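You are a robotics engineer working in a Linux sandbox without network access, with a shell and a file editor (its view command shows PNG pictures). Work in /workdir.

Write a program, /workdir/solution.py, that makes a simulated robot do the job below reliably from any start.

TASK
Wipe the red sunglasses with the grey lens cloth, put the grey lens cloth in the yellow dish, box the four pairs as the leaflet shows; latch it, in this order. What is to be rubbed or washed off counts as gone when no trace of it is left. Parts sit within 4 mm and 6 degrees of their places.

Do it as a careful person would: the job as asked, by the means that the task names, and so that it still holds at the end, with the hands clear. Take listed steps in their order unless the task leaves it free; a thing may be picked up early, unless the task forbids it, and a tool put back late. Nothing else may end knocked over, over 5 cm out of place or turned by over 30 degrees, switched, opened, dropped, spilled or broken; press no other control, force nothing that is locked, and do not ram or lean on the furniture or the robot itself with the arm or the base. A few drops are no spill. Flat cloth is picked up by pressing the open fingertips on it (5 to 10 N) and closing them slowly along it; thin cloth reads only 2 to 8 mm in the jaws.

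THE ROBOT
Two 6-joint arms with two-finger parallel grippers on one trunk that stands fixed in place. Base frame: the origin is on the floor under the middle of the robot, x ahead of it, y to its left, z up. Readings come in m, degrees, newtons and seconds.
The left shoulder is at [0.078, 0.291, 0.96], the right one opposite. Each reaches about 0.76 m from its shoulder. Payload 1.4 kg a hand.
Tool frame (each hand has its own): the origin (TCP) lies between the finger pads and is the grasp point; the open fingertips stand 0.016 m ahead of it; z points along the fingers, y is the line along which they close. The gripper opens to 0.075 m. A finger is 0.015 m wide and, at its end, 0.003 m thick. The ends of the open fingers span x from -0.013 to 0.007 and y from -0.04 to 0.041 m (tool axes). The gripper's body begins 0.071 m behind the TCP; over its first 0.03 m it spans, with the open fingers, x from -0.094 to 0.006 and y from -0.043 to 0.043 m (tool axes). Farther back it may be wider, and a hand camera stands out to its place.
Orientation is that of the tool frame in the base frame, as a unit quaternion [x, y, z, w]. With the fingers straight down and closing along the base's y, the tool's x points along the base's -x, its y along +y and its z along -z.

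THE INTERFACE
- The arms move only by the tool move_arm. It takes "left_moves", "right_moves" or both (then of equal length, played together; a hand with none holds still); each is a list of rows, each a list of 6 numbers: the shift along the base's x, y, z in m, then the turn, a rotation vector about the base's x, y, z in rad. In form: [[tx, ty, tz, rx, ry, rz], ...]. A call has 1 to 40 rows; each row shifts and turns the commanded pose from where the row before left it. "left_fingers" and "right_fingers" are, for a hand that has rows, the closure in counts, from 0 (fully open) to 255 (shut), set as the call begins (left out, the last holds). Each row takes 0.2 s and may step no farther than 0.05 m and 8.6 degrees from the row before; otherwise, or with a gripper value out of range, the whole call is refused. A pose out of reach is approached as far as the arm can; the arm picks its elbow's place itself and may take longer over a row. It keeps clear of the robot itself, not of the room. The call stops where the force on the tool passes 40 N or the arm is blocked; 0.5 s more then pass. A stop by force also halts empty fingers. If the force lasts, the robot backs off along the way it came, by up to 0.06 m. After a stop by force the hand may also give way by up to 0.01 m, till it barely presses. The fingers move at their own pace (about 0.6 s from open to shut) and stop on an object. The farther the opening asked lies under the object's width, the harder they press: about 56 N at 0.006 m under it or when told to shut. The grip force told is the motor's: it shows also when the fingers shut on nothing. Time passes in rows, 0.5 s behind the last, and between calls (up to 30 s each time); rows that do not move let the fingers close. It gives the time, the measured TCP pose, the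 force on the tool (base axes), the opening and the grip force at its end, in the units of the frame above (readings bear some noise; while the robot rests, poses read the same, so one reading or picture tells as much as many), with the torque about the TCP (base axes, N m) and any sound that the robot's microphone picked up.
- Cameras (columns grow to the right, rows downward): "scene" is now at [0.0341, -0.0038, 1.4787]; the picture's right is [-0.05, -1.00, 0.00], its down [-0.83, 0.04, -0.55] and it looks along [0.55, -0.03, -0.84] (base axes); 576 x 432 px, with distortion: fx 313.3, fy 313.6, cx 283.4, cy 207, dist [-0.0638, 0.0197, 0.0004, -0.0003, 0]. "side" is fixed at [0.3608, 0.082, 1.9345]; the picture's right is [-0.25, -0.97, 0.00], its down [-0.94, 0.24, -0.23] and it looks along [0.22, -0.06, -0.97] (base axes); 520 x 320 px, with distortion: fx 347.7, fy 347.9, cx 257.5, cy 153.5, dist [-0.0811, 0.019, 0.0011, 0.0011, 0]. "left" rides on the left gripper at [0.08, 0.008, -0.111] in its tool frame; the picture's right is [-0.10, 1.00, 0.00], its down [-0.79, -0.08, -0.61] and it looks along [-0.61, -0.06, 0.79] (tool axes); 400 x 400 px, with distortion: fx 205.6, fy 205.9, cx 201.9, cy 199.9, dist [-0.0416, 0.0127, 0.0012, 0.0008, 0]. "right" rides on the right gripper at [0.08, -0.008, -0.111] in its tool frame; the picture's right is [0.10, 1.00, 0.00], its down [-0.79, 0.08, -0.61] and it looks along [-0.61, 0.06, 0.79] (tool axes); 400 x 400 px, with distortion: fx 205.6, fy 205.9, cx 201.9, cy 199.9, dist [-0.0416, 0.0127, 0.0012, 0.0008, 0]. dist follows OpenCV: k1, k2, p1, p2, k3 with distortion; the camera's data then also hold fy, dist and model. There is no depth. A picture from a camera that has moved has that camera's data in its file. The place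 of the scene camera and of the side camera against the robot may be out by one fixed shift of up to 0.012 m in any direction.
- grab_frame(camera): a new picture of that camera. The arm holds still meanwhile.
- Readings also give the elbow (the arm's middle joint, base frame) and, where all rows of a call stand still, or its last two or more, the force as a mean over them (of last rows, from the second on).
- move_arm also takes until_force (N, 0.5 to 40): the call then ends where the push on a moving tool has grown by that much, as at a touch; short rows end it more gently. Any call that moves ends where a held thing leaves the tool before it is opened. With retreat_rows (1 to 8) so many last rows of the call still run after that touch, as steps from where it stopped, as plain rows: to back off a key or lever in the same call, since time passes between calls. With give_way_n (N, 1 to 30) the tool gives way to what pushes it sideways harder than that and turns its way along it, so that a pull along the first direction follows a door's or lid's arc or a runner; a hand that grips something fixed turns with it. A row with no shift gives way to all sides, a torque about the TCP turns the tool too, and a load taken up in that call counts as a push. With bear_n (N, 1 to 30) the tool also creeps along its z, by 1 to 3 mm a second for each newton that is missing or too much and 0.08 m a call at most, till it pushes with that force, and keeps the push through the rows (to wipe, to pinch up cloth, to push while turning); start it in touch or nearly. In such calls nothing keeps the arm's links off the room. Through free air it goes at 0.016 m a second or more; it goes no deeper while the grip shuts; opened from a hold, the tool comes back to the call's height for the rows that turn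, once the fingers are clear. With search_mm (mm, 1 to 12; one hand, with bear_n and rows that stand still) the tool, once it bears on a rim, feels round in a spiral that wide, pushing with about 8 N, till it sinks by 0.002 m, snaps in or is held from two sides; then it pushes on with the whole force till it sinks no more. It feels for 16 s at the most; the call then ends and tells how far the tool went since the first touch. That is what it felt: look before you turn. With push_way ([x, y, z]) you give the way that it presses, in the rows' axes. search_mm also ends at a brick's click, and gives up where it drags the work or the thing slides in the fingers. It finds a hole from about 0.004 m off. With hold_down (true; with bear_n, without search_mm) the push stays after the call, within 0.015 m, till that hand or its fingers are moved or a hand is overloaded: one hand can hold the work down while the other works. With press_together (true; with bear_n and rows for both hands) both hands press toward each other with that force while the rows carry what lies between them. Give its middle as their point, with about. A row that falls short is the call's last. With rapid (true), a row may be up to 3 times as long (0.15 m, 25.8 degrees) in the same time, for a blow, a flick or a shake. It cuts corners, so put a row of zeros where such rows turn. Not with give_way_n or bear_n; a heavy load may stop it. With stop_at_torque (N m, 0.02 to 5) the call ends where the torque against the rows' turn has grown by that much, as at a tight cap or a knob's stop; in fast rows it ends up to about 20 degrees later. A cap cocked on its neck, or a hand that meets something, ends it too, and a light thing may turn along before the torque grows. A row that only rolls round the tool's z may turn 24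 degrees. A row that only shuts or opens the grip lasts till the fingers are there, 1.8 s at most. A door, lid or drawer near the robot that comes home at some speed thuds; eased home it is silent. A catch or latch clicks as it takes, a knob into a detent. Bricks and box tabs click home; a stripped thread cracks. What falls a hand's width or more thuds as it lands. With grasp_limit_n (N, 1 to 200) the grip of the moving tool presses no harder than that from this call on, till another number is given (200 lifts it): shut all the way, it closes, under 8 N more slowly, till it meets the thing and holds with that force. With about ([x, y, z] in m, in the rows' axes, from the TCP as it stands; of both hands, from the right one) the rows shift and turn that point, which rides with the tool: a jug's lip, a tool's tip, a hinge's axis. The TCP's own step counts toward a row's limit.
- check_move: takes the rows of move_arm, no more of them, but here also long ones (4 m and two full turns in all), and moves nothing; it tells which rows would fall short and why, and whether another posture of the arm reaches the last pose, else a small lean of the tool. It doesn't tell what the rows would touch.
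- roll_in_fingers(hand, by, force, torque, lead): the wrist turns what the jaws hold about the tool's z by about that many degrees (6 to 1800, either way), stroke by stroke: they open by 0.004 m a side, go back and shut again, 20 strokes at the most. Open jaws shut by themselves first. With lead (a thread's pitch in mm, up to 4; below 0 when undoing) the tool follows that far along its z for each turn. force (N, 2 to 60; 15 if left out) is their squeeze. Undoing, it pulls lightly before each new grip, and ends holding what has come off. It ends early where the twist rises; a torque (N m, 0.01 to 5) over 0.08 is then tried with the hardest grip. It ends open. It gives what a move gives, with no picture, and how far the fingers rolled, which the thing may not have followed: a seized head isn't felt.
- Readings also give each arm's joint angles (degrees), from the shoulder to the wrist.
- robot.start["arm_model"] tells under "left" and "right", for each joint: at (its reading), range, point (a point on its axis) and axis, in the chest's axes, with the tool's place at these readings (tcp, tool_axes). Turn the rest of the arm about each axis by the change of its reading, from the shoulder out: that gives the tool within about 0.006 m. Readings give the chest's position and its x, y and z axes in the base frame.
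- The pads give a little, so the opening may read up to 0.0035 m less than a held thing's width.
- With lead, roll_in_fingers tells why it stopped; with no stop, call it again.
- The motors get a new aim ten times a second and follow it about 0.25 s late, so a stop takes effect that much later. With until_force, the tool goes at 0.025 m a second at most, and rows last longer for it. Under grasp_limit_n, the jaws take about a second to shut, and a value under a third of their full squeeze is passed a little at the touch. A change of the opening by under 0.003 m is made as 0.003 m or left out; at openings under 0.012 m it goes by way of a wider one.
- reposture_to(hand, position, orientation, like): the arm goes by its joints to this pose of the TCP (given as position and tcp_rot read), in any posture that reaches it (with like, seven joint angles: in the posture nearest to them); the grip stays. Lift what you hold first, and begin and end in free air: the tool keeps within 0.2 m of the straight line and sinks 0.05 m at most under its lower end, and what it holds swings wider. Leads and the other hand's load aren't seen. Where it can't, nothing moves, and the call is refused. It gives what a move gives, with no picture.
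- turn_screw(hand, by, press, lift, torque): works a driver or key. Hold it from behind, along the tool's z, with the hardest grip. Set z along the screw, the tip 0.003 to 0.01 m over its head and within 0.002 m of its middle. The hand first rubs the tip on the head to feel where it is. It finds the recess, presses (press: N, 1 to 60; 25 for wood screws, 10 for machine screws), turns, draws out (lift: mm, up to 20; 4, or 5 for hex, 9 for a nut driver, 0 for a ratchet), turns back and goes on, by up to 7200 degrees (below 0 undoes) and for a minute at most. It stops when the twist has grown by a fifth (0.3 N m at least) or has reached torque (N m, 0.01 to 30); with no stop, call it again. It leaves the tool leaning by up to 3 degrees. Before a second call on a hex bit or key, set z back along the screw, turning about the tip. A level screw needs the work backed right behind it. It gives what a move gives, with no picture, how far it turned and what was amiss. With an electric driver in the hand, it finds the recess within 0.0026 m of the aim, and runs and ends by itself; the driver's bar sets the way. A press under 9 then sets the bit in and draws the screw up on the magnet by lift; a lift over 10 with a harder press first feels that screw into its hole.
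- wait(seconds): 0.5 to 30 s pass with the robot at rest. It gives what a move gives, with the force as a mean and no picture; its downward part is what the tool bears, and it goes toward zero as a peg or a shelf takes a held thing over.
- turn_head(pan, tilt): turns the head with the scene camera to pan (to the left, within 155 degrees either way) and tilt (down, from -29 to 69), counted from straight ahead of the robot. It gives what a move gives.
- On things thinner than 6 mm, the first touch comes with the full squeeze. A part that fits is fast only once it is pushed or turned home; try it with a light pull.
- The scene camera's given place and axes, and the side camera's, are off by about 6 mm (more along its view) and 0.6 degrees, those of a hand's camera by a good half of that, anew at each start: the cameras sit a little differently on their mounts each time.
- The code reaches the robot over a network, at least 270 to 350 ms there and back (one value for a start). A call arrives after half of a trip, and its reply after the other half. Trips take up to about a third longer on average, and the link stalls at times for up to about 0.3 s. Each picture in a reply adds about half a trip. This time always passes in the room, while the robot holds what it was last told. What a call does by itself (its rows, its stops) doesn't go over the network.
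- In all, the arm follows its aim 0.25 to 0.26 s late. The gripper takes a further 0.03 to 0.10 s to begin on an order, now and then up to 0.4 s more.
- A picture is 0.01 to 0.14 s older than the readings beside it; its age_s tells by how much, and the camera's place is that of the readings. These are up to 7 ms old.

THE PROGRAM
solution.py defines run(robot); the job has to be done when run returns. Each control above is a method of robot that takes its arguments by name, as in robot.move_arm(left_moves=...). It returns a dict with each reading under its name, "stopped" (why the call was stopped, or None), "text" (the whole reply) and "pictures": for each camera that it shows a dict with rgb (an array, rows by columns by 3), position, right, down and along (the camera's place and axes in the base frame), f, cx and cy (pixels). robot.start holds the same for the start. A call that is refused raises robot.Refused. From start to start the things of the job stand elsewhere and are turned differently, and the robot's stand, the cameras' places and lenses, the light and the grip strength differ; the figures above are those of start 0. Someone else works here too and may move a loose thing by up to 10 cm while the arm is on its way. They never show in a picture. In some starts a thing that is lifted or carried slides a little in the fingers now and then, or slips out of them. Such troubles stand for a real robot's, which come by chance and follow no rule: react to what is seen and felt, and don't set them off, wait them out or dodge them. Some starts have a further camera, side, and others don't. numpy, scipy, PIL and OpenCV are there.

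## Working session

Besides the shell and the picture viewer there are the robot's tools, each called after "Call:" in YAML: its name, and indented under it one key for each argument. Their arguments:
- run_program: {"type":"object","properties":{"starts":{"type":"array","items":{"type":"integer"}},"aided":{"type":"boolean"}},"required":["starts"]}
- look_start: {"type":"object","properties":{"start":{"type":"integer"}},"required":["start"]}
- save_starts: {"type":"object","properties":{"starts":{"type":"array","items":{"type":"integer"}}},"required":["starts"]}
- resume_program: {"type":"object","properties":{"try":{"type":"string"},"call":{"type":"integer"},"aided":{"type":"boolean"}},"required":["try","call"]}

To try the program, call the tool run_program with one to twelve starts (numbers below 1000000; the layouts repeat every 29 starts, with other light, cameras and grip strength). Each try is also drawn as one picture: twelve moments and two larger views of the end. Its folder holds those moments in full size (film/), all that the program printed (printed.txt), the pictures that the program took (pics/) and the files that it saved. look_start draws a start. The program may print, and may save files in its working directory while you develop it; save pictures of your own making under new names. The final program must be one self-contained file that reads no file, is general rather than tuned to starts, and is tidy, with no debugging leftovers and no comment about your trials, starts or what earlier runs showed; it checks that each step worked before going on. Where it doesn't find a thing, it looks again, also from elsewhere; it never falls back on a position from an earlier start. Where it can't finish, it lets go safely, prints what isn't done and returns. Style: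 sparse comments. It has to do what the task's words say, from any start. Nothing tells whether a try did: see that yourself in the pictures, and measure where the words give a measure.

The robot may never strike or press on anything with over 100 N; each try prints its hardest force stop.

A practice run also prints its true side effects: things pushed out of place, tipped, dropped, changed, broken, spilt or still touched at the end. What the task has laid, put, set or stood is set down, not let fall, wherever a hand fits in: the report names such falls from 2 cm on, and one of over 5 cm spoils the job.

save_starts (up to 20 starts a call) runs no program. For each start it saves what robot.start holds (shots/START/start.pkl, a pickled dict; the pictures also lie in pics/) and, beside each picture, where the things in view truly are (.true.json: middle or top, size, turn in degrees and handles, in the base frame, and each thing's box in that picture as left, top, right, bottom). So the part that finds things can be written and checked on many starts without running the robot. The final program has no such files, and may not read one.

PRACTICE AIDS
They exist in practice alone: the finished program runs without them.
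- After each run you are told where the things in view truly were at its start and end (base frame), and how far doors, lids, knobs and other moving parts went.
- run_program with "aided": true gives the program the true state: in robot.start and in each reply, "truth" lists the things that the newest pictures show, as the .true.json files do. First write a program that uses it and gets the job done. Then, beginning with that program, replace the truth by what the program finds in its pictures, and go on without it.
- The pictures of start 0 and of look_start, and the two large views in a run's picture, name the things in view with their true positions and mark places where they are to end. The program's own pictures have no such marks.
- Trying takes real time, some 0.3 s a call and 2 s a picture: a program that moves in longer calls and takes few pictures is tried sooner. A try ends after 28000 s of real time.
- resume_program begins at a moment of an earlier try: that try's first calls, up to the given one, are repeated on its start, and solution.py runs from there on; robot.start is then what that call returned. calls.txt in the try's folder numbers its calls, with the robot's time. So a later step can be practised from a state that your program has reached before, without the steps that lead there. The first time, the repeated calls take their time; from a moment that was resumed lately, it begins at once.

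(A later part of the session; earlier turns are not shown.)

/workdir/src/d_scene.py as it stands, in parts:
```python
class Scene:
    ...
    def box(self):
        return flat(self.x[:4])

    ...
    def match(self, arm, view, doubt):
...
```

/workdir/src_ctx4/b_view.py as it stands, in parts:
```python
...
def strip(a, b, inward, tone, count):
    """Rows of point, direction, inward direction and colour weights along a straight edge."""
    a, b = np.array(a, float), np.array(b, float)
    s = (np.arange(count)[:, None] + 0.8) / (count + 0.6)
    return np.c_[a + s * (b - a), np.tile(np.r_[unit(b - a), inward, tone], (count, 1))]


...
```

```bash
cd /workdir; cat > tools/seat.py <<'EOF'
import sys,re,glob
for d in sys.argv[1:]:
    print('##',d); o=''; on=False; nc=0
    for l in open(f'/workdir/runs/{d}/out.txt'):
        l=re.sub(r'\s+',' ',l).replace('[ ','[').replace(' ]',']').replace('. ',' ').replace('.]',']').strip()
        if 'state folded' in l: on=True; o=''; nc=0
        if 'state step' in l: on=False
        if 'SETBACK' in l: print(o,l[:90]); o=''
        if not on: continue
        if l.startswith('creep'): nc+=1
        if l.startswith('tilt'): o+=l+' '
        if l.startswith('home'): o+='h'
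        if l.startswith(('above','down','grasp err')): o+=' '+l[0]+re.search(r'\[.*?\]',l)[0]+' '
        if l.startswith('down') and 'TRUE' in l: tr=l.split(') ')[1].split('folds')[0]
        if l.startswith('width'): o+='w%.1f '%(1000*float(l.split()[1]))
        if ' stowed ' in l: m=re.match(r'(\d+) stowed (\S+) .*?(\w+) rel box.*?\|(.*)',l); st='%s %s %s %s'%(m[1],m[3],m[2],m[4].split(')')[-1].split('folds')[0])
        if l.startswith('off'): print(o,'c%d'%nc,globals().get('tr',''),'=>',st,l.replace(' mm','').replace(' deg','')); o='   '; nc=0; tr=''
EOF
python3 tools/seat.py 044_start{0,7,8,9,10,11}
```

```text
## 044_start0
tilt 14 hhh d[0.6 0.3 2.8]  c6 [57 2 30] yaw 0.0 tilt 14  => 57 green 74/0.57  [64 2 29] yaw 0.0 tilt 0  off [3.1 1.9 0.5] [0.1 -1.5 -0.3]
   hh g[-2.3 -0.4 -5.1] w3.2 hh d[1.3 -0.7 1.5] h d[1.5 -0 3.6] h d[0.9 -0.7 1.7]  c17 [57 1 30] yaw 0.0 tilt 12  => 86 green 73/0.58  [62 1 29] yaw 0.0 tilt 0  off [1 0.9 0.5] [0.1 -1.3 -0.6]
tilt 0 hhhhhh d[-3.7 -1.9 1.1] hhhh d[-2.7 -1.9 0.9] hhhh d[-4.9 -2.2 1.3] hhhh d[-2.6 -3 2.3]  c93 [11 -4 31] yaw -1.0 tilt 1  => 229 orange 116/0.83  [13 -5 28] yaw 2.0 tilt 0  off [-1.3 -5.6 0.1] [-0.3 0.6 1.9]
   hhhh g[1.4 -0.7 9.4] w14.3  SETBACK 256 the bridge of the orange pair wasn't caught ['line 1336, in box_pair', 'line 1
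 c21  => 265 orange 125/0.83  [17 -9 28] yaw 2.0 tilt 0  off [3.5 -9 0.5] [-0.2 -0.2 1.5]
   hhhh g[-1.4 -0.3 8.5] w11.9  SETBACK 287 the bridge of the orange pair wasn't caught ['line 1336, in box_pair', 'line 1
 c16  => 296 orange 123/0.80  [18 -14 28] yaw 2.0 tilt 0  off [4.2 -13.5 0.8] [-0.2 -0.4 1.8]
   hhhh g[2.6 1.9 4.3] w0.0  SETBACK 324 the bridge of the orange pair wasn't caught ['line 1336, in box_pair', 'line 1
 c21  => 333 orange 109/0.68  [29 -14 28] yaw 3.0 tilt 0  off [14.6 -13.3 1.8] [-0.3 -1.5 2]
    SETBACK 333 the left hand can't reach [0.49 -0.01 0.87] ['line 1336, in box_pair', 'line 1
## 044_start7
 SETBACK 27 the left hand can't reach [0.28 0.16 1.23] ['line 1329, in box_pair', 'line 123
tilt 12 hhhhhh d[-0.4 -0.5 0.6]  c28 [56 0 29] yaw 0.0 tilt 12  => 108 green 74/0.55  [56 1 28] yaw 0.0 tilt 29  off [-6.7 0 1.6] [0.2 -25.9 -0.6]
   hhh g[0.5 -0.4 -3.6] w2.7 hhhh d[-0.4 -0.3 0.4]  c36 [55 4 31] yaw 1.0 tilt 13  => 157 green 74/0.59  [60 5 29] yaw 0.0 tilt 0  off [-0.5 4.8 0.4] [0.2 -0.9 -0.3]
   hh g[0.7 1.3 0] w2.7 hhhh d[0.3 1 3.5] h d[0.4 -0.4 3.1]  c25 [58 0 30] yaw 1.0 tilt 10  => 195 green 68/0.55  [62 0 29] yaw 1.0 tilt 0  off [0.3 0.4 0.5] [0 -0.9 0.3]
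tilt 1 hhhh d[-0.4 -0.1 0]  c9 [13 0 29] yaw -1.0 tilt 3  => 241 orange 109/0.81  [14 0 28] yaw -1.0 tilt 0  off [-0.1 -0 0.2] [-0 0.2 -1.5]
tilt 0 hhh d[1.1 1.1 2.4] hhhh d[-1 -0.9 0.8]  c21 [-32 -2 32] yaw 1.0 tilt 3  => 303 white 116/0.77  [-29 -2 29] yaw 5.0 tilt 0  off [0.9 -1.8 0.4] [-0.2 -0.5 4.5]
   hh g[-2.2 -0.5 -2] w3.2 hh d[-1.7 -1 1.7] hhhh d[0.2 -0.4 1.4]  c34 [-31 -1 30] yaw 0.0 tilt 1  => 351 white 115/0.74  [-29 0 29] yaw 1.0 tilt 0  off [0.6 -0.4 0.5] [0 -0.5 0.4]
tilt 0 hhh d[-0.3 0.4 -0.4]  c4 [-77 -2 30] yaw -2.0 tilt 2  => 390 red 106/0.75  [-75 -2 29] yaw -2.0 tilt 0  off [0.4 -1.9 0.7] [-0.1 -0.1 -1.9]
## 044_start8
tilt 11 hhh d[0.1 0 1]  c6 [56 -1 31] yaw 0.0 tilt 12  => 57 green 83/0.67  [61 0 29] yaw 0.0 tilt 0  off [-0.3 -0.3 0.2] [0.1 -0.1 -0.5]
tilt 0 hhhhh d[-0.4 0.1 -0.9]  c12 [13 -1 29] yaw 0.0 tilt 2  => 106 orange 121/0.89  [15 -1 28] yaw -1.0 tilt 0  off [0.6 -0.5 0.3] [-0.1 0.5 -1.4]
tilt 0 hhhh d[-1.4 -1.1 -1.3] h d[-0.1 -0.4 0.5]  c9 [-31 0 32] yaw 0.0 tilt 2  => 152 white 111/0.78  [-30 -1 29] yaw -1.0 tilt 0  off [0.2 -0.5 0.2] [0.1 0.4 -1.3]
tilt 0 hhhh d[0.9 -0.7 2.5]  c6 [-76 0 34] yaw -1.0 tilt 2  => 194 red 113/0.72  [-73 1 29] yaw 0.0 tilt 0  off [2.4 1.3 1.1] [-0.1 -0.5 -0.4]
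   hh g[0.1 0.8 -0.5] w2.8 h d[1.6 -1.1 2.5] hh d[-0.5 0.7 1.3]  c11 [-77 0 30] yaw -1.0 tilt 1  => 216 red 113/0.78  [-77 0 29] yaw -1.0 tilt 0  off [-0.8 -0.1 0.9] [-0 -0.7 -0.6]
## 044_start9
tilt 13 hhhhh d[0.6 0.8 1.7]  c13 [57 0 31] yaw 0.0 tilt 13  => 66 green 82/0.66  [63 -1 29] yaw 0.0 tilt 0  off [2 -0.9 0.6] [0.1 -0.3 -0.3]
tilt 2 hhhhhhhh d[0.9 -0.5 1.4]  c43 [13 -2 31] yaw -1.0 tilt 5  => 150 orange 91/0.72  [16 -2 28] yaw -1.0 tilt 0  off [1.8 -1.6 0.8] [-0.1 -1.3 -0.7]
tilt 0 hhhh d[4.7 2.5 2.9] hh d[1.7 0.8 3.4] h d[1.8 0.5 3.6] h d[1.7 0.3 3]  c18 [-28 3 41] yaw 0.0 tilt 13  => 208 white 118/0.70  [-25 0 29] yaw -2.0 tilt 0  off [4.7 0.5 1] [0.2 -0.7 -2]
   hh g[-0.2 -0 -0.5] w2.9 hh d[1.2 1.1 3.4] hh d[1.2 0.6 1.9]  c13 [-30 1 30] yaw 0.0 tilt 1  => 233 white 107/0.73  [-30 1 29] yaw 1.0 tilt 0  off [0.3 0.8 0.6] [0 -0.2 0.9]
tilt 0 hhhhh d[1.5 -0.8 5] hh d[0.8 -0.5 3.3]  c18 [-76 0 34] yaw -1.0 tilt 1  => 291 red 118/0.71  [-71 3 29] yaw 3.0 tilt 0  off [4.3 2.9 1] [-0.1 -0.3 2.6]
   hh g[2.9 -1.9 4.5] w2.5 hh d[1.3 -1.1 3] hhhh d[0.7 -1.2 2.1] hhhh d[0.2 -0.2 1.6]  c51 [-77 -2 30] yaw -1.0 tilt 2  => 360 red 96/0.67  [-76 -3 29] yaw -1.0 tilt 0  off [-0 -3.1 0.5] [-0.1 -0.1 -0.8]
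   hh g[-1.2 0.9 -1.6] w5.9 hhhh d[-7.1 -1.9 0.3] hhhh d[-4.9 -0.7 0.8] hhhh d[-5.3 -0.5 1.1] hhhh d[-5.7 -1.5 1.5]  c94 [-81 5 32] yaw -5.0 tilt 20  => 478 red 98/0.63  [-75 3 29] yaw -4.0 tilt 0  off [1.9 -3.6 0.6] [-0 0.3 0.2]
   hhh g[3.1 -2.6 1.9] w2.9 hhhh d[-0.5 0.5 1.5]  c35 [-77 7 30] yaw -7.0 tilt 2  => 526 red 90/0.63  [-77 7 29] yaw -7.0 tilt 0  off [-0.9 -0 0.9] [0 -0.5 -1.7]
    SETBACK 553 the clasp isn't shut ['line 1391, in latch']
## 044_start10
tilt 13 hhhhhh d[-0.8 0.7 1.4]  c29 [56 0 31] yaw -1.0 tilt 13  => 87 green 74/0.59  [60 1 29] yaw -1.0 tilt 0  off [-0.2 0.9 0.3] [0.2 -0.8 -1.1]
tilt 1 hhhhh d[-0.6 -0.7 1.7]  c15 [12 -1 30] yaw -1.0 tilt 3  => 144 orange 83/0.75  [13 -1 28] yaw -2.0 tilt 0  off [-1.3 -1 0.4] [-0.1 -0.4 -1.9]
tilt 0 hhhhhh d[-2.2 2.8 -0.2] hhhh d[-0.6 0.2 0.7]  c48 [-29 1 31] yaw -1.0 tilt 2  => 234 white 114/0.74  [-28 1 29] yaw 0.0 tilt 0  off [2.6 0.8 0.6] [0.1 -0.2 0.2]
   hh g[0.9 0.7 2] w3.0 h d[1.5 1.6 1.3] hh d[1.3 3.1 2.6] hh d[2.4 2 2.6] h d[0.5 0.6 1.5]  c22 [-29 -1 29] yaw -2.0 tilt 1  => 270 white 103/0.67  [-28 -1 29] yaw -2.0 tilt 0  off [2.1 -0.9 0.6] [0.1 -0.5 -1.9]
tilt 0 hhh d[1.7 -1.9 2.9] hhhh d[1.5 -1.8 1.7] hhhh d[-0 0.2 1.1]  c50 [-78 -1 32] yaw 0.0 tilt 4  => 363 red 104/0.68  [-74 -1 29] yaw -1.0 tilt 0  off [1.6 -1.2 0.6] [-0.1 0.3 -0.9]
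## 044_start11
tilt 12 hhh d[-0.3 0.9 1.3]  c5 [57 0 30] yaw -1.0 tilt 13  => 56 green 87/0.71  [62 -1 29] yaw -1.0 tilt 0  off [0.5 -0.7 0.2] [0.1 0.2 -1.3]
tilt 0 hhh d[0.5 -0.9 1.8]  c8 [15 -1 30] yaw 0.0 tilt 3  => 100 orange 126/0.84  [17 -1 28] yaw 0.0 tilt 0  off [2.7 -0.4 0.6] [-0.1 0 -0.3]
   hh g[-3.4 2.1 7.4] w11.5  SETBACK 107 the bridge of the orange pair wasn't caught ['line 1336, in box_pair', 'line 1
 c3  => 116 orange 130/0.75  [9 3 26] yaw 0.0 tilt 37  off [-7.5 3.7 1.7] [0.6 -32.8 -0.2]
   hh g[-1.9 -1.1 5.5] w0.0  SETBACK 123 the bridge of the orange pair wasn't caught ['line 1336, in box_pair', 'line 1
 c2  => 132 orange 122/0.70  [9 3 26] yaw 0.0 tilt 37  off [-7.5 2.2 1.9] [0.6 -33.1 -0.3]
   hh g[0.7 -0.2 5.5] w0.0  SETBACK 143 the bridge of the orange pair wasn't caught ['line 1336, in box_pair', 'line 1
 c6  => 152 orange 128/0.76  [9 2 26] yaw 0.0 tilt 37  off [-7.4 4 2] [0.6 -34.2 -0.1]
   hh g[-1.4 -0.7 5.4] w0.0  SETBACK 159 the bridge of the orange pair wasn't caught ['line 1336, in box_pair', 'line 1
```

```bash
cd /workdir && f() { awk "/state folded_$2/{p=1} p" runs/$1/out.txt | grep -E "creep|home|down|scene|grasp" | sed -e 's/  */ /g; s/\[ /[/g; s/ \]/]/g; s/ box \[.*//' | head -$3; }; f 044_start7 green 36; echo; f 044_start0 orange 40
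```

```text
68 scene 231/0.90 box 188/213 surprise [0. 0.6 -0.5] [-0.1 0.1 0.]
70 scene 165/0.82 box 144/172 surprise [-1.1 -0.2 0.2] [-0.1 -0.1 0.1]
71 scene 166/0.82 box 145/172 surprise [-0.1 -0. 0.] [-0.1 -0. 0.]
 home [-0.7 1.6 3.4 -0. -1.1 -0.1]
 creep [0. 0.56 0. 0. 0.34 -0.39] [0. 0.32 -0.08 0.08 0.25 -0.02] [-1.2 -1.6 -1.5 -0.7 -1. 0.1]
 creep [0. -0.29 0. 0. -0.25 0.] [0. 0.33 0.02 -0.08 -0.08 -0.01] [-1.8 -0.4 -1.7 -0.5 -0.9 0.2]
 creep [0. -0.3 0. 0. 0. 0.] [0. 0.11 0.09 -0.02 0. 0.] [-1.6 -0.3 -0.9 -0.4 -1. 0.1]
 creep [-0.67 0. 0. 0. -1.7 -0.51] [-0.03 0. 0. 0. -0.19 -0.1] [-1. -0.1 -0.2 0.6 -0.6 0.5]
76 scene 169/0.83 box 148/173 surprise [-0.2 0.7 0.4] [0. 0. 0.]
 home [-1.2 0.5 -0.1 0.6 -0.6 0.5]
 creep [0. 2.98 0. -2.26 0.29 0.68] [0. 0.42 -0.11 -0.12 0.23 -0.18] [0.5 -0.9 -2. 0.1 -0. 0.1]
78 scene 158/0.86 box 147/164 surprise [0.2 -0. -0.1] [-0.1 -0.1 -0.1]
 home [0.7 -1. -2.1 0. -0. 0.]
 creep [0. -0.34 0. 0. -0.21 0.9] [0. 0.4 0.03 -0.11 0. -0.2] [-0.3 -0.3 -2.5 0.2 0.3 -0.3]
 creep [0. -0.4 0. 0. 0. 0.41] [0. 0.44 -0.03 0. -0.02 -0.37] [-0.5 -0.3 -2.7 0.2 0.3 -0.4]
 creep [0. -0.5 -0. 0.35 0. -0.48] [-0.03 0.4 -0.04 0.05 0. -0.23] [-0.6 -1.1 -2.2 0.1 0.2 0.]
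 creep [0. -0.36 0. 0. -0.15 0.] [0. 0.36 0. -0. 0.16 0.] [-0.6 -1.2 -2.1 0.1 0.2 0.]
 creep [0. -0.35 0. 0. -0.16 0.] [0. 0.35 0. 0. 0.16 0.] [-0.6 -1.2 -2.1 0.1 0.2 0.]
84 scene 160/0.87 box 146/164 surprise [-0.2 0.4 0.4] [-0. -0. 0.1]
 home [-0.8 -0.7 -2. 0.1 0.2 0.1]
 creep [0. -0.36 0. 0. 0. 0.22] [0. 0.36 0. -0.01 -0.01 -0.22] [-0.8 -0.7 -2. 0.1 0.2 0.1]
 creep [0. -0.36 0. 0. 0. 0.23] [0. 0.36 0. 0. 0. -0.23] [-0.8 -0.7 -2. 0.1 0.2 0.1]
 creep [0. -0.36 0. 0. 0. 0.23] [0. 0.36 0. 0. 0. -0.23] [-0.8 -0.7 -2. 0.1 0.2 0.1]
 creep [0. -0.36 0. 0. 0. 0.23] [0. 0.36 0. 0. 0. -0.23] [-0.8 -0.7 -2. 0.1 0.2 0.1]
 creep [0. -0.36 0. 0. 0. 0.23] [0. 0.36 0. 0. 0. -0.23] [-0.8 -0.7 -2. 0.1 0.2 0.1]
90 scene 159/0.86 box 145/164 surprise [0. -0. 0.3] [-0. -0. 0.]
 home [-0.8 -0.7 -2. 0.1 0.2 0.1]
 creep [0. -0.35 0. 0. 0. 0.22] [0. 0.35 0. 0. 0. -0.22] [-0.8 -0.7 -2. 0.1 0.2 0.1]
 creep [0. -0.35 0. 0. 0. 0.22] [0. 0.35 0. 0. 0. -0.22] [-0.8 -0.7 -2. 0.1 0.2 0.1]
 creep [0. -0.35 0. 0. 0. 0.22] [0. 0.35 0. 0. 0. -0.22] [-0.8 -0.7 -2. 0.1 0.2 0.1]
 creep [0. -0.35 0. 0. 0. 0.22] [0. 0.35 0. 0. 0. -0.22] [-0.8 -0.7 -2. 0.1 0.2 0.1]
 creep [0. -0.35 0. 0. 0. 0.22] [0. 0.35 0. 0. 0. -0.22] [-0.8 -0.7 -2. 0.1 0.2 0.1]
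96 scene 157/0.85 box 143/164 surprise [0. -0. 0.3] [-0. -0. 0.]
 home [-0.7 -0.8 -1.9 0.1 0.2 0.1]
 creep [0. -0.35 0. 0. 0. 0.21] [0. 0.2 0.02 0. 0. -0.25] [-0.4 -0.6 -1.1 0.1 0.1 0.2]
 creep [0. -0.21 0. 0. 0. 0.2] [0. 0.21 0. 0. 0. -0.2] [-0.4 -0.6 -1.1 0.1 0.1 0.2]

112 scene 166/0.76 box 132/183 surprise [0.1 -0.7 0.1] [-0. 0. -0.1]
114 scene 185/0.78 box 165/216 surprise [-7.3 -4.7 0.4] [-0.1 0. -0.5]
115 scene 184/0.78 box 164/216 surprise [-0.2 -0.1 0.] [-0. -0. -0.1]
 home [-12.8 -1.6 -0.1 0.3 -1. -1.3]
 creep [-1.95 5.19 -9.63 5.2 -1.17 0.49] [-0.15 0.23 -0.25 0.5 -0.32 -0.17] [-3.4 0. -0.4 -0.1 0.3 -0.1]
 creep [0. 0. 0. -0.66 0.6 0.] [0. 0. -0.12 0.65 -0.16 0.] [-2.1 0.9 -0.3 0.1 0.1 -0.1]
 creep [0. 0. 0. -0.53 0.19 0.] [0. 0. -0.02 0.52 -0.1 0.] [-1.8 1.1 -0.2 0.2 0.1 -0.]
 creep [0. 0. 0. -0.5 0. 0.] [0. 0. -0.03 0.17 0. 0.] [-0.3 0.2 -0.1 0. -0.1 -0.]
120 scene 206/0.86 box 184/216 surprise [-0.3 -1.8 -0.1] [-0. 0.1 -0.2]
 home [-0.5 -1.5 -0.1 0. -0.1 -0.2]
 creep [0. 2.99 0. -1.54 -0.38 0.] [0. 0.24 -0.38 0.09 -0.25 0.01] [-3. -2.7 0.3 0.2 1. -0.3]
122 scene 161/0.77 box 150/197 surprise [-0.2 0.2 0.2] [-0.1 0.1 0.]
 home [-3.3 -2.5 0.3 0.2 1. -0.2]
 creep [0. 0. 0. 0. 0.33 0.26] [0. -0.01 0. 0.05 0.01 0.14] [-3.1 -1.4 0.2 0.4 1. 0.1]
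 creep [0. 0. 0. 0. 0. -0.27] [0. 0. 0. 0. 0. -0.22] [-2.7 -1.4 0.2 0.3 0.9 -0.3]
 creep [0. 0. 0. 0. 0. 0.22] [0. 0. 0. 0. 0. -0.02] [-2.8 -1.4 0.2 0.4 0.9 -0.1]
 creep [0. 0. 0. 0. 0. 0.] [0. 0. 0. 0. 0. -0.04] [-2.8 -1.4 0.2 0.4 0.9 -0.2]
 creep [0. 0. 0. 0. 0. 0.] [0. 0. 0. 0. 0. 0.] [-2.8 -1.4 0.2 0.4 0.9 -0.2]
128 scene 158/0.79 box 148/189 surprise [0.5 0.1 0.1] [-0. 0. 0.]
 home [-2.3 -1.3 0.2 0.4 0.9 -0.2]
 creep [0. 0. 0. 0. 0. 0.49] [0. 0. 0. 0.01 0. -0.15] [-2.7 -1.3 0.2 0.4 1.1 0.1]
 creep [0. 0. 0. 0. 0. 0.13] [0. 0. 0. 0. 0. -0.13] [-2.7 -1.3 0.2 0.4 1.1 0.1]
 creep [0. 0. 0. 0. 0. 0.13] [0. 0. 0. 0. 0. -0.13] [-2.7 -1.3 0.2 0.4 1.1 0.1]
 creep [0. 0. 0. 0. 0. 0.13] [0. 0. 0. 0. 0. -0.13] [-2.7 -1.3 0.2 0.4 1.1 0.1]
 creep [0. 0. 0. 0. 0. 0.13] [0. 0. 0. 0. 0. -0.13] [-2.7 -1.3 0.2 0.4 1.1 0.1]
134 scene 156/0.78 box 146/189 surprise [0.1 -0.1 0.] [0. 0. 0.]
 home [-2.6 -1.3 0.2 0.4 1.1 0.1]
 creep [0. -0. 0. 0. 0. 0.21] [0. 0. 0. 0. 0. -0.21] [-2.6 -1.4 0.2 0.4 1.1 0.1]
 creep [0. -0. 0. 0. 0. 0.21] [0. 0. 0. 0. 0. -0.21] [-2.6 -1.4 0.2 0.4 1.1 0.1]
 creep [0. -0. 0. 0. 0. 0.21] [0. 0. 0. 0. 0. -0.21] [-2.6 -1.4 0.2 0.4 1.1 0.1]
 creep [0. -0. 0. 0. 0. 0.21] [0. 0. 0. 0. 0. -0.21] [-2.6 -1.4 0.2 0.4 1.1 0.1]
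 creep [0. -0. 0. 0. 0. 0.21] [0. 0. 0. 0. 0. -0.21] [-2.6 -1.4 0.2 0.4 1.1 0.1]
140 scene 165/0.82 box 155/189 surprise [-0. -0. -0.] [-0. 0. -0.]
 home [-2.6 -1.3 0.2 0.4 1.1 0.1]
 creep [0. 0. 0. 0. 0. 0.2] [0. 0. 0. 0. 0. -0.2] [-2.6 -1.4 0.2 0.4 1.1 0.1]
 creep [0. 0. 0. 0. 0. 0.2] [0. 0. 0. 0. 0. -0.2] [-2.6 -1.4 0.2 0.4 1.1 0.1]
 creep [0. 0. 0. 0. 0. 0.2] [0. 0. 0. 0. 0. -0.2] [-2.6 -1.4 0.2 0.4 1.1 0.1]
 creep [0. 0. 0. 0. 0. 0.2] [0. 0. 0. 0. 0. -0.2] [-2.6 -1.4 0.2 0.4 1.1 0.1]
 creep [0. 0. 0. 0. 0. 0.2] [0. 0. 0. 0. 0. -0.2] [-2.6 -1.4 0.2 0.4 1.1 0.1]
 creep [0. 0.42 -0. -0. -0.32 -0.79] [0. -0. 0. -0.06 -0.05 0.21] [-3.7 -2. 0.6 0.2 1.2 -0.3]
```

```bash
cd /workdir && cat src/a_arm.py && cat b.sh
```

```text
from contextlib import suppress
from functools import partial
from itertools import product

import cv2
import numpy as np
from scipy import ndimage
from scipy.optimize import least_squares  #D
from scipy.spatial.transform import Rotation

UP = np.array([0.0, 0.0, 1.0])
JOINTS = [0, 1, 3, 4, 5, 6]
OPEN, EMPTY = 0.075, 0.0006
READY = np.radians([20, 40, 80, 40, 90, 0])
WRIST = np.array([-0.0445, 0.0, -0.168])
STIFFNESS = np.array([80.0, 80.0, 80.0, 10.0, 10.0, 10.0])
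SCATTER = np.radians([0.1, 0.13, 0.3, 0.18, 0.12, 0.12])
PLAY = np.radians([0.17, 0.13, 0.03, 0.05, 0.09, 0.06])
STRETCHES = np.radians([76, 68, 58, 46])


class Failed(Exception):
    pass


def rot(v):
    return cv2.Rodrigues(np.asarray(v, float))[0]


def rotvec(R):
    return Rotation.from_matrix(R[:3, :3]).as_rotvec()


def pose(p=(0, 0, 0), R=None):
    T = np.eye(4)
    T[:3, 3] = p
    if R is not None:
        T[:3, :3] = R[:3, :3]
    return T


def shift(x=0.0, y=0.0, z=0.0):
    return pose((x, y, z))


def turn(axis, degrees):
    return pose(R=rot(np.eye(3)["xyz".index(axis)] * np.radians(degrees)))


def inv(T):
    return pose(-T[:3, :3].T @ T[:3, 3], T[:3, :3].T)


def apply(T, points):
    return np.asarray(points, float) @ T[:3, :3].T + T[:3, 3]


def hand(p, yaw=0.0, pitch=0.0, spin=0.0):
    """Fingers down, leaned by pitch toward the heading yaw, then spun about their own axis."""
    return pose(p) @ turn("z", yaw) @ turn("y", -pitch) @ turn("z", spin) @ turn("y", 180)


def blend(A, B, s):
    return pose(A[:3, 3] + s * (B[:3, 3] - A[:3, 3]), rot(s * rotvec(B[:3, :3] @ A[:3, :3].T)) @ A[:3, :3])


def gap(A, B):
    """Shift and rotation vector that lead from pose A to pose B."""
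    return np.r_[B[:3, 3] - A[:3, 3], rotvec(B[:3, :3] @ A[:3, :3].T)]


def norm(v):
    return float(np.linalg.norm(v))


def displaced(T, error):
    return pose(T[:3, 3] + error[:3], rot(error[3:6]) @ T[:3, :3])


def weights(T, point):
    """Turns a small gap of the pose T into the miss of one of its points, with height and turn counting less."""
    lever = np.cross(np.eye(3), T[:3, :3] @ point).T
    return np.diag([1, 1, 0.6, 0.04, 0.04, 0.04]) @ np.block([[np.eye(3), lever], [np.zeros((3, 3)), np.eye(3)]])


class Arm:
    """One arm, commanded through its joints so that their friction can be led."""

    def __init__(self, robot, side):
        self.robot, self.side, self.sign = robot, side, 1 if side == "left" else -1
        self.other, self.mount, self.held, self.adrift = None, None, None, False
        model = robot.start["arm_model"][side]
        chest = pose(robot.start["chest position"], np.array(robot.start["chest axes"]).T)
        self.points = apply(chest, model["point"])[JOINTS]
        axes = (np.array(model["axis"]) @ chest[:3, :3].T)[JOINTS]
        self.axes = axes / np.linalg.norm(axes, axis=1)[:, None]
        self.zero = np.radians(model["at"])[JOINTS]
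        self.limits = np.radians(model["range"])[JOINTS]
        self.limits[2, 0] = np.radians(18)
        self.tool = chest @ pose(model["tcp"], Rotation.from_matrix(np.array(model["tool_axes"]).T).as_matrix())
        self.band = np.radians([[-0.52, -1.6, -1.5, -1.4, -1.05, -0.85], [0.55, 1.2, 0.8, 1.4, 1.05, 0.85]])
        self.way = np.zeros(6)
        self.command, self.q = self.motors(robot.start)
        self.q_command = self.ik(self.command, self.q)[0]
        self.read(robot.start)
        self.flaw = np.zeros(self.flaws(self.q).shape[1])

    def chain(self, q):
        T, points, axes = np.eye(4), [], []
        for p, a, angle in zip(self.points, self.axes, q - self.zero):
            points.append(apply(T, p))
            axes.append(T[:3, :3] @ a)
            R = rot(a * angle)
            T = T @ pose(p - R @ p, R)
        return T @ self.tool, np.array(points), np.array(axes)

    def fk(self, q):
        return self.chain(q)[0]

    def jacobian(self, q):
        T, points, axes = self.chain(q)
        return T, np.r_[np.cross(axes, T[:3, 3] - points).T, axes.T]

    def ik(self, goal, q, margin=0.0):
        weight = np.array([1, 1, 1, 0.1, 0.1, 0.1])
        for _ in range(50):
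            T, J = self.jacobian(q)
            e, J = gap(T, goal) * weight, J * weight[:, None]
            if norm(e) < 2e-5:
                break
            step = np.linalg.solve(J.T @ J + 1e-5 * np.eye(6), J.T @ e)
            q = np.clip(q + step * min(1, 0.3 / np.abs(step).max()), self.limits[:, 0] + margin, self.limits[:, 1] - margin)
        return q, norm(e)

    def flaws(self, q):
        """How each unknown error of the arm, of unit spread, moves the true tool off the read one."""
        T, J = self.jacobian(q)
        columns = [J * [0.015, 0.015, 0.02, 0.035, 0.035, 0.035], J * 0.006 * np.sin(2 * q), J * 0.006 * np.cos(2 * q)]
        for frame, length, angle in ((pose(self.points[0]), 0.006, 0.02), (T, 0.002, 0.008)):
            axes = frame[:3, :3]
            columns += [length * np.r_[axes, np.zeros((3, 3))], angle * np.r_[np.cross(axes.T, T[:3, 3] - frame[:3, 3]).T, axes]]
        columns += [np.eye(6)[:, [0, 1, 5]] * [0.014, 0.014, 0.02] * max(0, bend - q[2]) for bend in STRETCHES]
        return np.concatenate(columns, axis=1)

    @property
    def tcp(self):
        return displaced(self.reading, self.flaws(self.q) @ self.flaw)

    def solve(self, goal, q):
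        """Joint readings at which the true tool is at the goal."""
        for _ in range(2):
            q, miss = self.ik(displaced(goal, -self.flaws(q) @ self.flaw), q, 0.05)
        return q, miss

    def reaches(self, goal, elbow=45):
        q, miss = self.solve(goal, READY)
        return miss < 0.001 and q[2] > np.radians(elbow) and (np.abs(q[[3, 5]]) < np.radians([78, 112])).all()

    def bulge(self, q):
        """Rim of the wrist motor's housing, in the tool frame."""
        T, points, _ = self.chain(q)
        out = unit(apply(inv(T), points[4]) - WRIST)
        angle = np.linspace(0, 2 * np.pi, 20)[:, None]
        return WRIST + 0.093 * out + 0.032 * (np.cos(angle) * UP + np.sin(angle) * np.cross(out, UP))

    def motors(self, reply):
        read = pose(reply[self.side + "_position"], Rotation.from_quat(reply[self.side + "_tcp_rot"]).as_matrix())
        q = np.radians(reply[self.side + "_joint angles"])[JOINTS]
        T, J = self.jacobian(q)
        weight = np.array([8, 8, 8, 0.6, 0.6, 0.6])
        J = J * weight[:, None]
        return read, q + np.linalg.solve(J.T @ J + np.eye(6), J.T @ (gap(T, read) * weight))

    def read(self, reply):
        """The links trail their motors by the play of the gears."""
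        read, q = self.motors(reply)
        low, high = self.band * self.drag(q)
        pull = (2 * (self.q_command - q) - low - high) / (high - low - 2 * PLAY)
        trail = PLAY * np.clip(np.clip((q - self.q) / PLAY, 2 * pull - 1, 2 * pull + 1), -1, 1)
        self.q, self.reading = q - trail, displaced(read, -self.jacobian(q)[1] @ trail)
        self.force = np.array(reply[self.side + "_contact_force"])  #D
        self.width = reply[self.side + "_grip_width"]

    def send(self, commands, hold=0, width=None, **options):
        rows = []
        for q in commands:
            goal = self.fk(q)
            step = gap(self.command, goal)
            n = int(max(norm(step[:3]) / 0.048, norm(step[3:]) / 0.145)) + 1
            rows += [(step / n).tolist()] * n
            self.command, self.q_command = goal, q
        rows += [[0.0] * 6] * hold
        if width is not None:
            options[self.side + "_fingers"] = int(round(255 * (1 - width / OPEN)))
        for i in range(0, len(rows), 40):
            reply = self.robot.move_arm(**{self.side + "_moves": rows[i:i + 40]}, **options)
            self.read(reply)
            self.other.read(reply)
            if reply["stopped"] or "out of reach" in reply["text"]:
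                self.command, self.q_command, self.way = self.reading, self.q, np.zeros(6)
                self.adrift = self.other.adrift = True
                raise Failed(reply["stopped"] or "the %s arm fell short" % self.side)
            if any(arm.held and arm.width < EMPTY for arm in (self, self.other)):
                raise Failed("a hand has lost what it held")

    def resync(self):
        """Finds the command again after a stop, from where the joints rest when led both ways."""
        middle, lags = self.q, []
        for q in (middle + 0.04, middle - 0.04, middle + 0.04):
            self.follow(np.linspace(self.q, q, 4)[1:], learn=False)
            lags.append(self.q - q)
        P('resync', self.side, np.degrees(lags).round(2))  #D
        self.q_command = self.q_command + np.mean(lags[1:], axis=0)
        self.command, self.adrift = self.fk(self.q_command), False

    def drag(self, q):
        """Friction of each joint as a share of its band; the shoulder's grows with the reach."""
        _, points, axes = self.chain(q)
        lever = abs(np.cross(axes[1], points[2:].mean(0) - points[1])[2])
        return np.array([1, 0.19 + 3.1 * lever, 1, 1, 1, 1])

    def follow(self, path, hold=3, learn=True, **options):
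        commands, last = [], self.q
        lead, run = self.q_command - self.q, np.zeros(6)
        for q in path:
            moving = np.abs(q - last) > np.radians(0.08)
            way = np.where(moving, np.sign(q - last), self.way)
            turned = way != self.way
            run = np.where(turned, 0, run) + np.abs(q - last) * moving
            edge = np.where(way > 0, self.band[1], self.band[0]) * self.drag(q)
            lead = np.where(turned | (run > np.radians(2)), 0.95 * edge, lead)
            self.way, last = way, np.where(moving, q, last)
            commands.append(np.clip(last + lead, self.limits[:, 0] + 0.02, self.limits[:, 1] - 0.02))
        self.send(commands, hold, **options)
        if learn:
            for j in np.flatnonzero(run > np.radians(1)):
                k = int(self.way[j] > 0)
                lag = self.way[j] * np.clip(self.way[j] * (self.q_command[j] - self.q[j]), 0.002, 0.05)
                self.band[k, j] += 0.3 * (lag / self.drag(self.q)[j] - self.band[k, j])

    def plan(self, goals, speed):
        path, start, q = [], self.tcp, self.q
        for goal in goals:
            step = gap(start, goal)
            n = int(max(norm(step[:3]), 0.22 * norm(step[3:])) / (0.2 * speed)) + 1
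            for s in np.arange(1, n + 1) / n:
                q, miss = self.solve(blend(start, goal, s), q)
                path.append(q)
            start = goal
            if miss > 0.003:
                raise Failed("the %s hand can't reach %s" % (self.side, goal[:3, 3].round(2)))
        return path

    def go(self, *goals, within=None, speed=0.15, **options):
        self.follow(self.plan(goals, speed), **options)
        if within:
            self.settle(goals[-1], within)

    def creep(self, goal, point=(0, 0, 0), speed=0.04, hold=2):
        """A short, exact move of a point of the tool. Each joint that turns adds scatter, so as few turn as will do."""
        full, miss = self.solve(goal, self.q)
        if miss > 0.003:
            raise Failed("the %s hand can't reach %s" % (self.side, goal[:3, 3].round(2)))
        J = weights(goal, point) @ self.jacobian(full)[1]
        wanted = J @ (full - self.q)
        steps = [free * np.linalg.lstsq(J * free, wanted, rcond=1e-6)[0] for free in np.array(list(product((0, 1), repeat=6)))]
        step = min(steps, key=lambda step: norm(J @ step - wanted) ** 2 + norm(J * SCATTER * (step != 0)) ** 2)
        (low, high), lead = self.band * self.drag(full), self.q_command - self.q
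        room = np.maximum((high - low) / 2 - 0.013, 0)
        lead = np.where(step, np.where(step > 0, high, low), np.clip(lead, (low + high) / 2 - room, (low + high) / 2 + room))
        self.way = np.sign(step)
        ways = np.linspace(0, step, int(norm(wanted) / (0.2 * speed)) + 2)[1:]
        q0 = self.q  #D
        self.send(self.q + ways + lead, hold)
        P('      creep', np.degrees(step).round(2), np.degrees(self.q - q0 - step).round(2), mm(weights(goal, point) @ gap(goal, self.tcp)))  #D

    def is_at(self, goal, within, point=(0, 0, 0)):
        error = weights(goal, point) @ gap(goal, self.tcp)
        return norm(error[:3]) < within and norm(error[3:]) < 0.002

    def settle(self, goal, within, point=(0, 0, 0)):
        for _ in range(5):
            if not self.is_at(goal, within, point):
                self.creep(goal, point)

    def grip(self, width, hold=3, **options):
        self.send([], hold, width, **options)

    def load(self, force):
        """Joint lead that makes the tool push with this force."""
        return self.jacobian(self.q)[1][:3].T @ np.asarray(force, float) / STIFFNESS

    def push(self, force, rows=4, hold=2, **options):
        lead = self.load(force)
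        way = np.clip(lead / 0.01, -1, 1)
        goal = self.q + lead + np.abs(way) * np.where(way > 0, self.band[1], self.band[0]) * self.drag(self.q)
        self.way = np.zeros(6)
        self.send(np.linspace(self.q_command, goal, rows + 1)[1:], hold, **options)
#!/bin/sh
cd /workdir; cat src/?_*.py src/dev.py exp/$1.py > solution.py; python3 -c "import ast;ast.parse(open('solution.py').read())"
```

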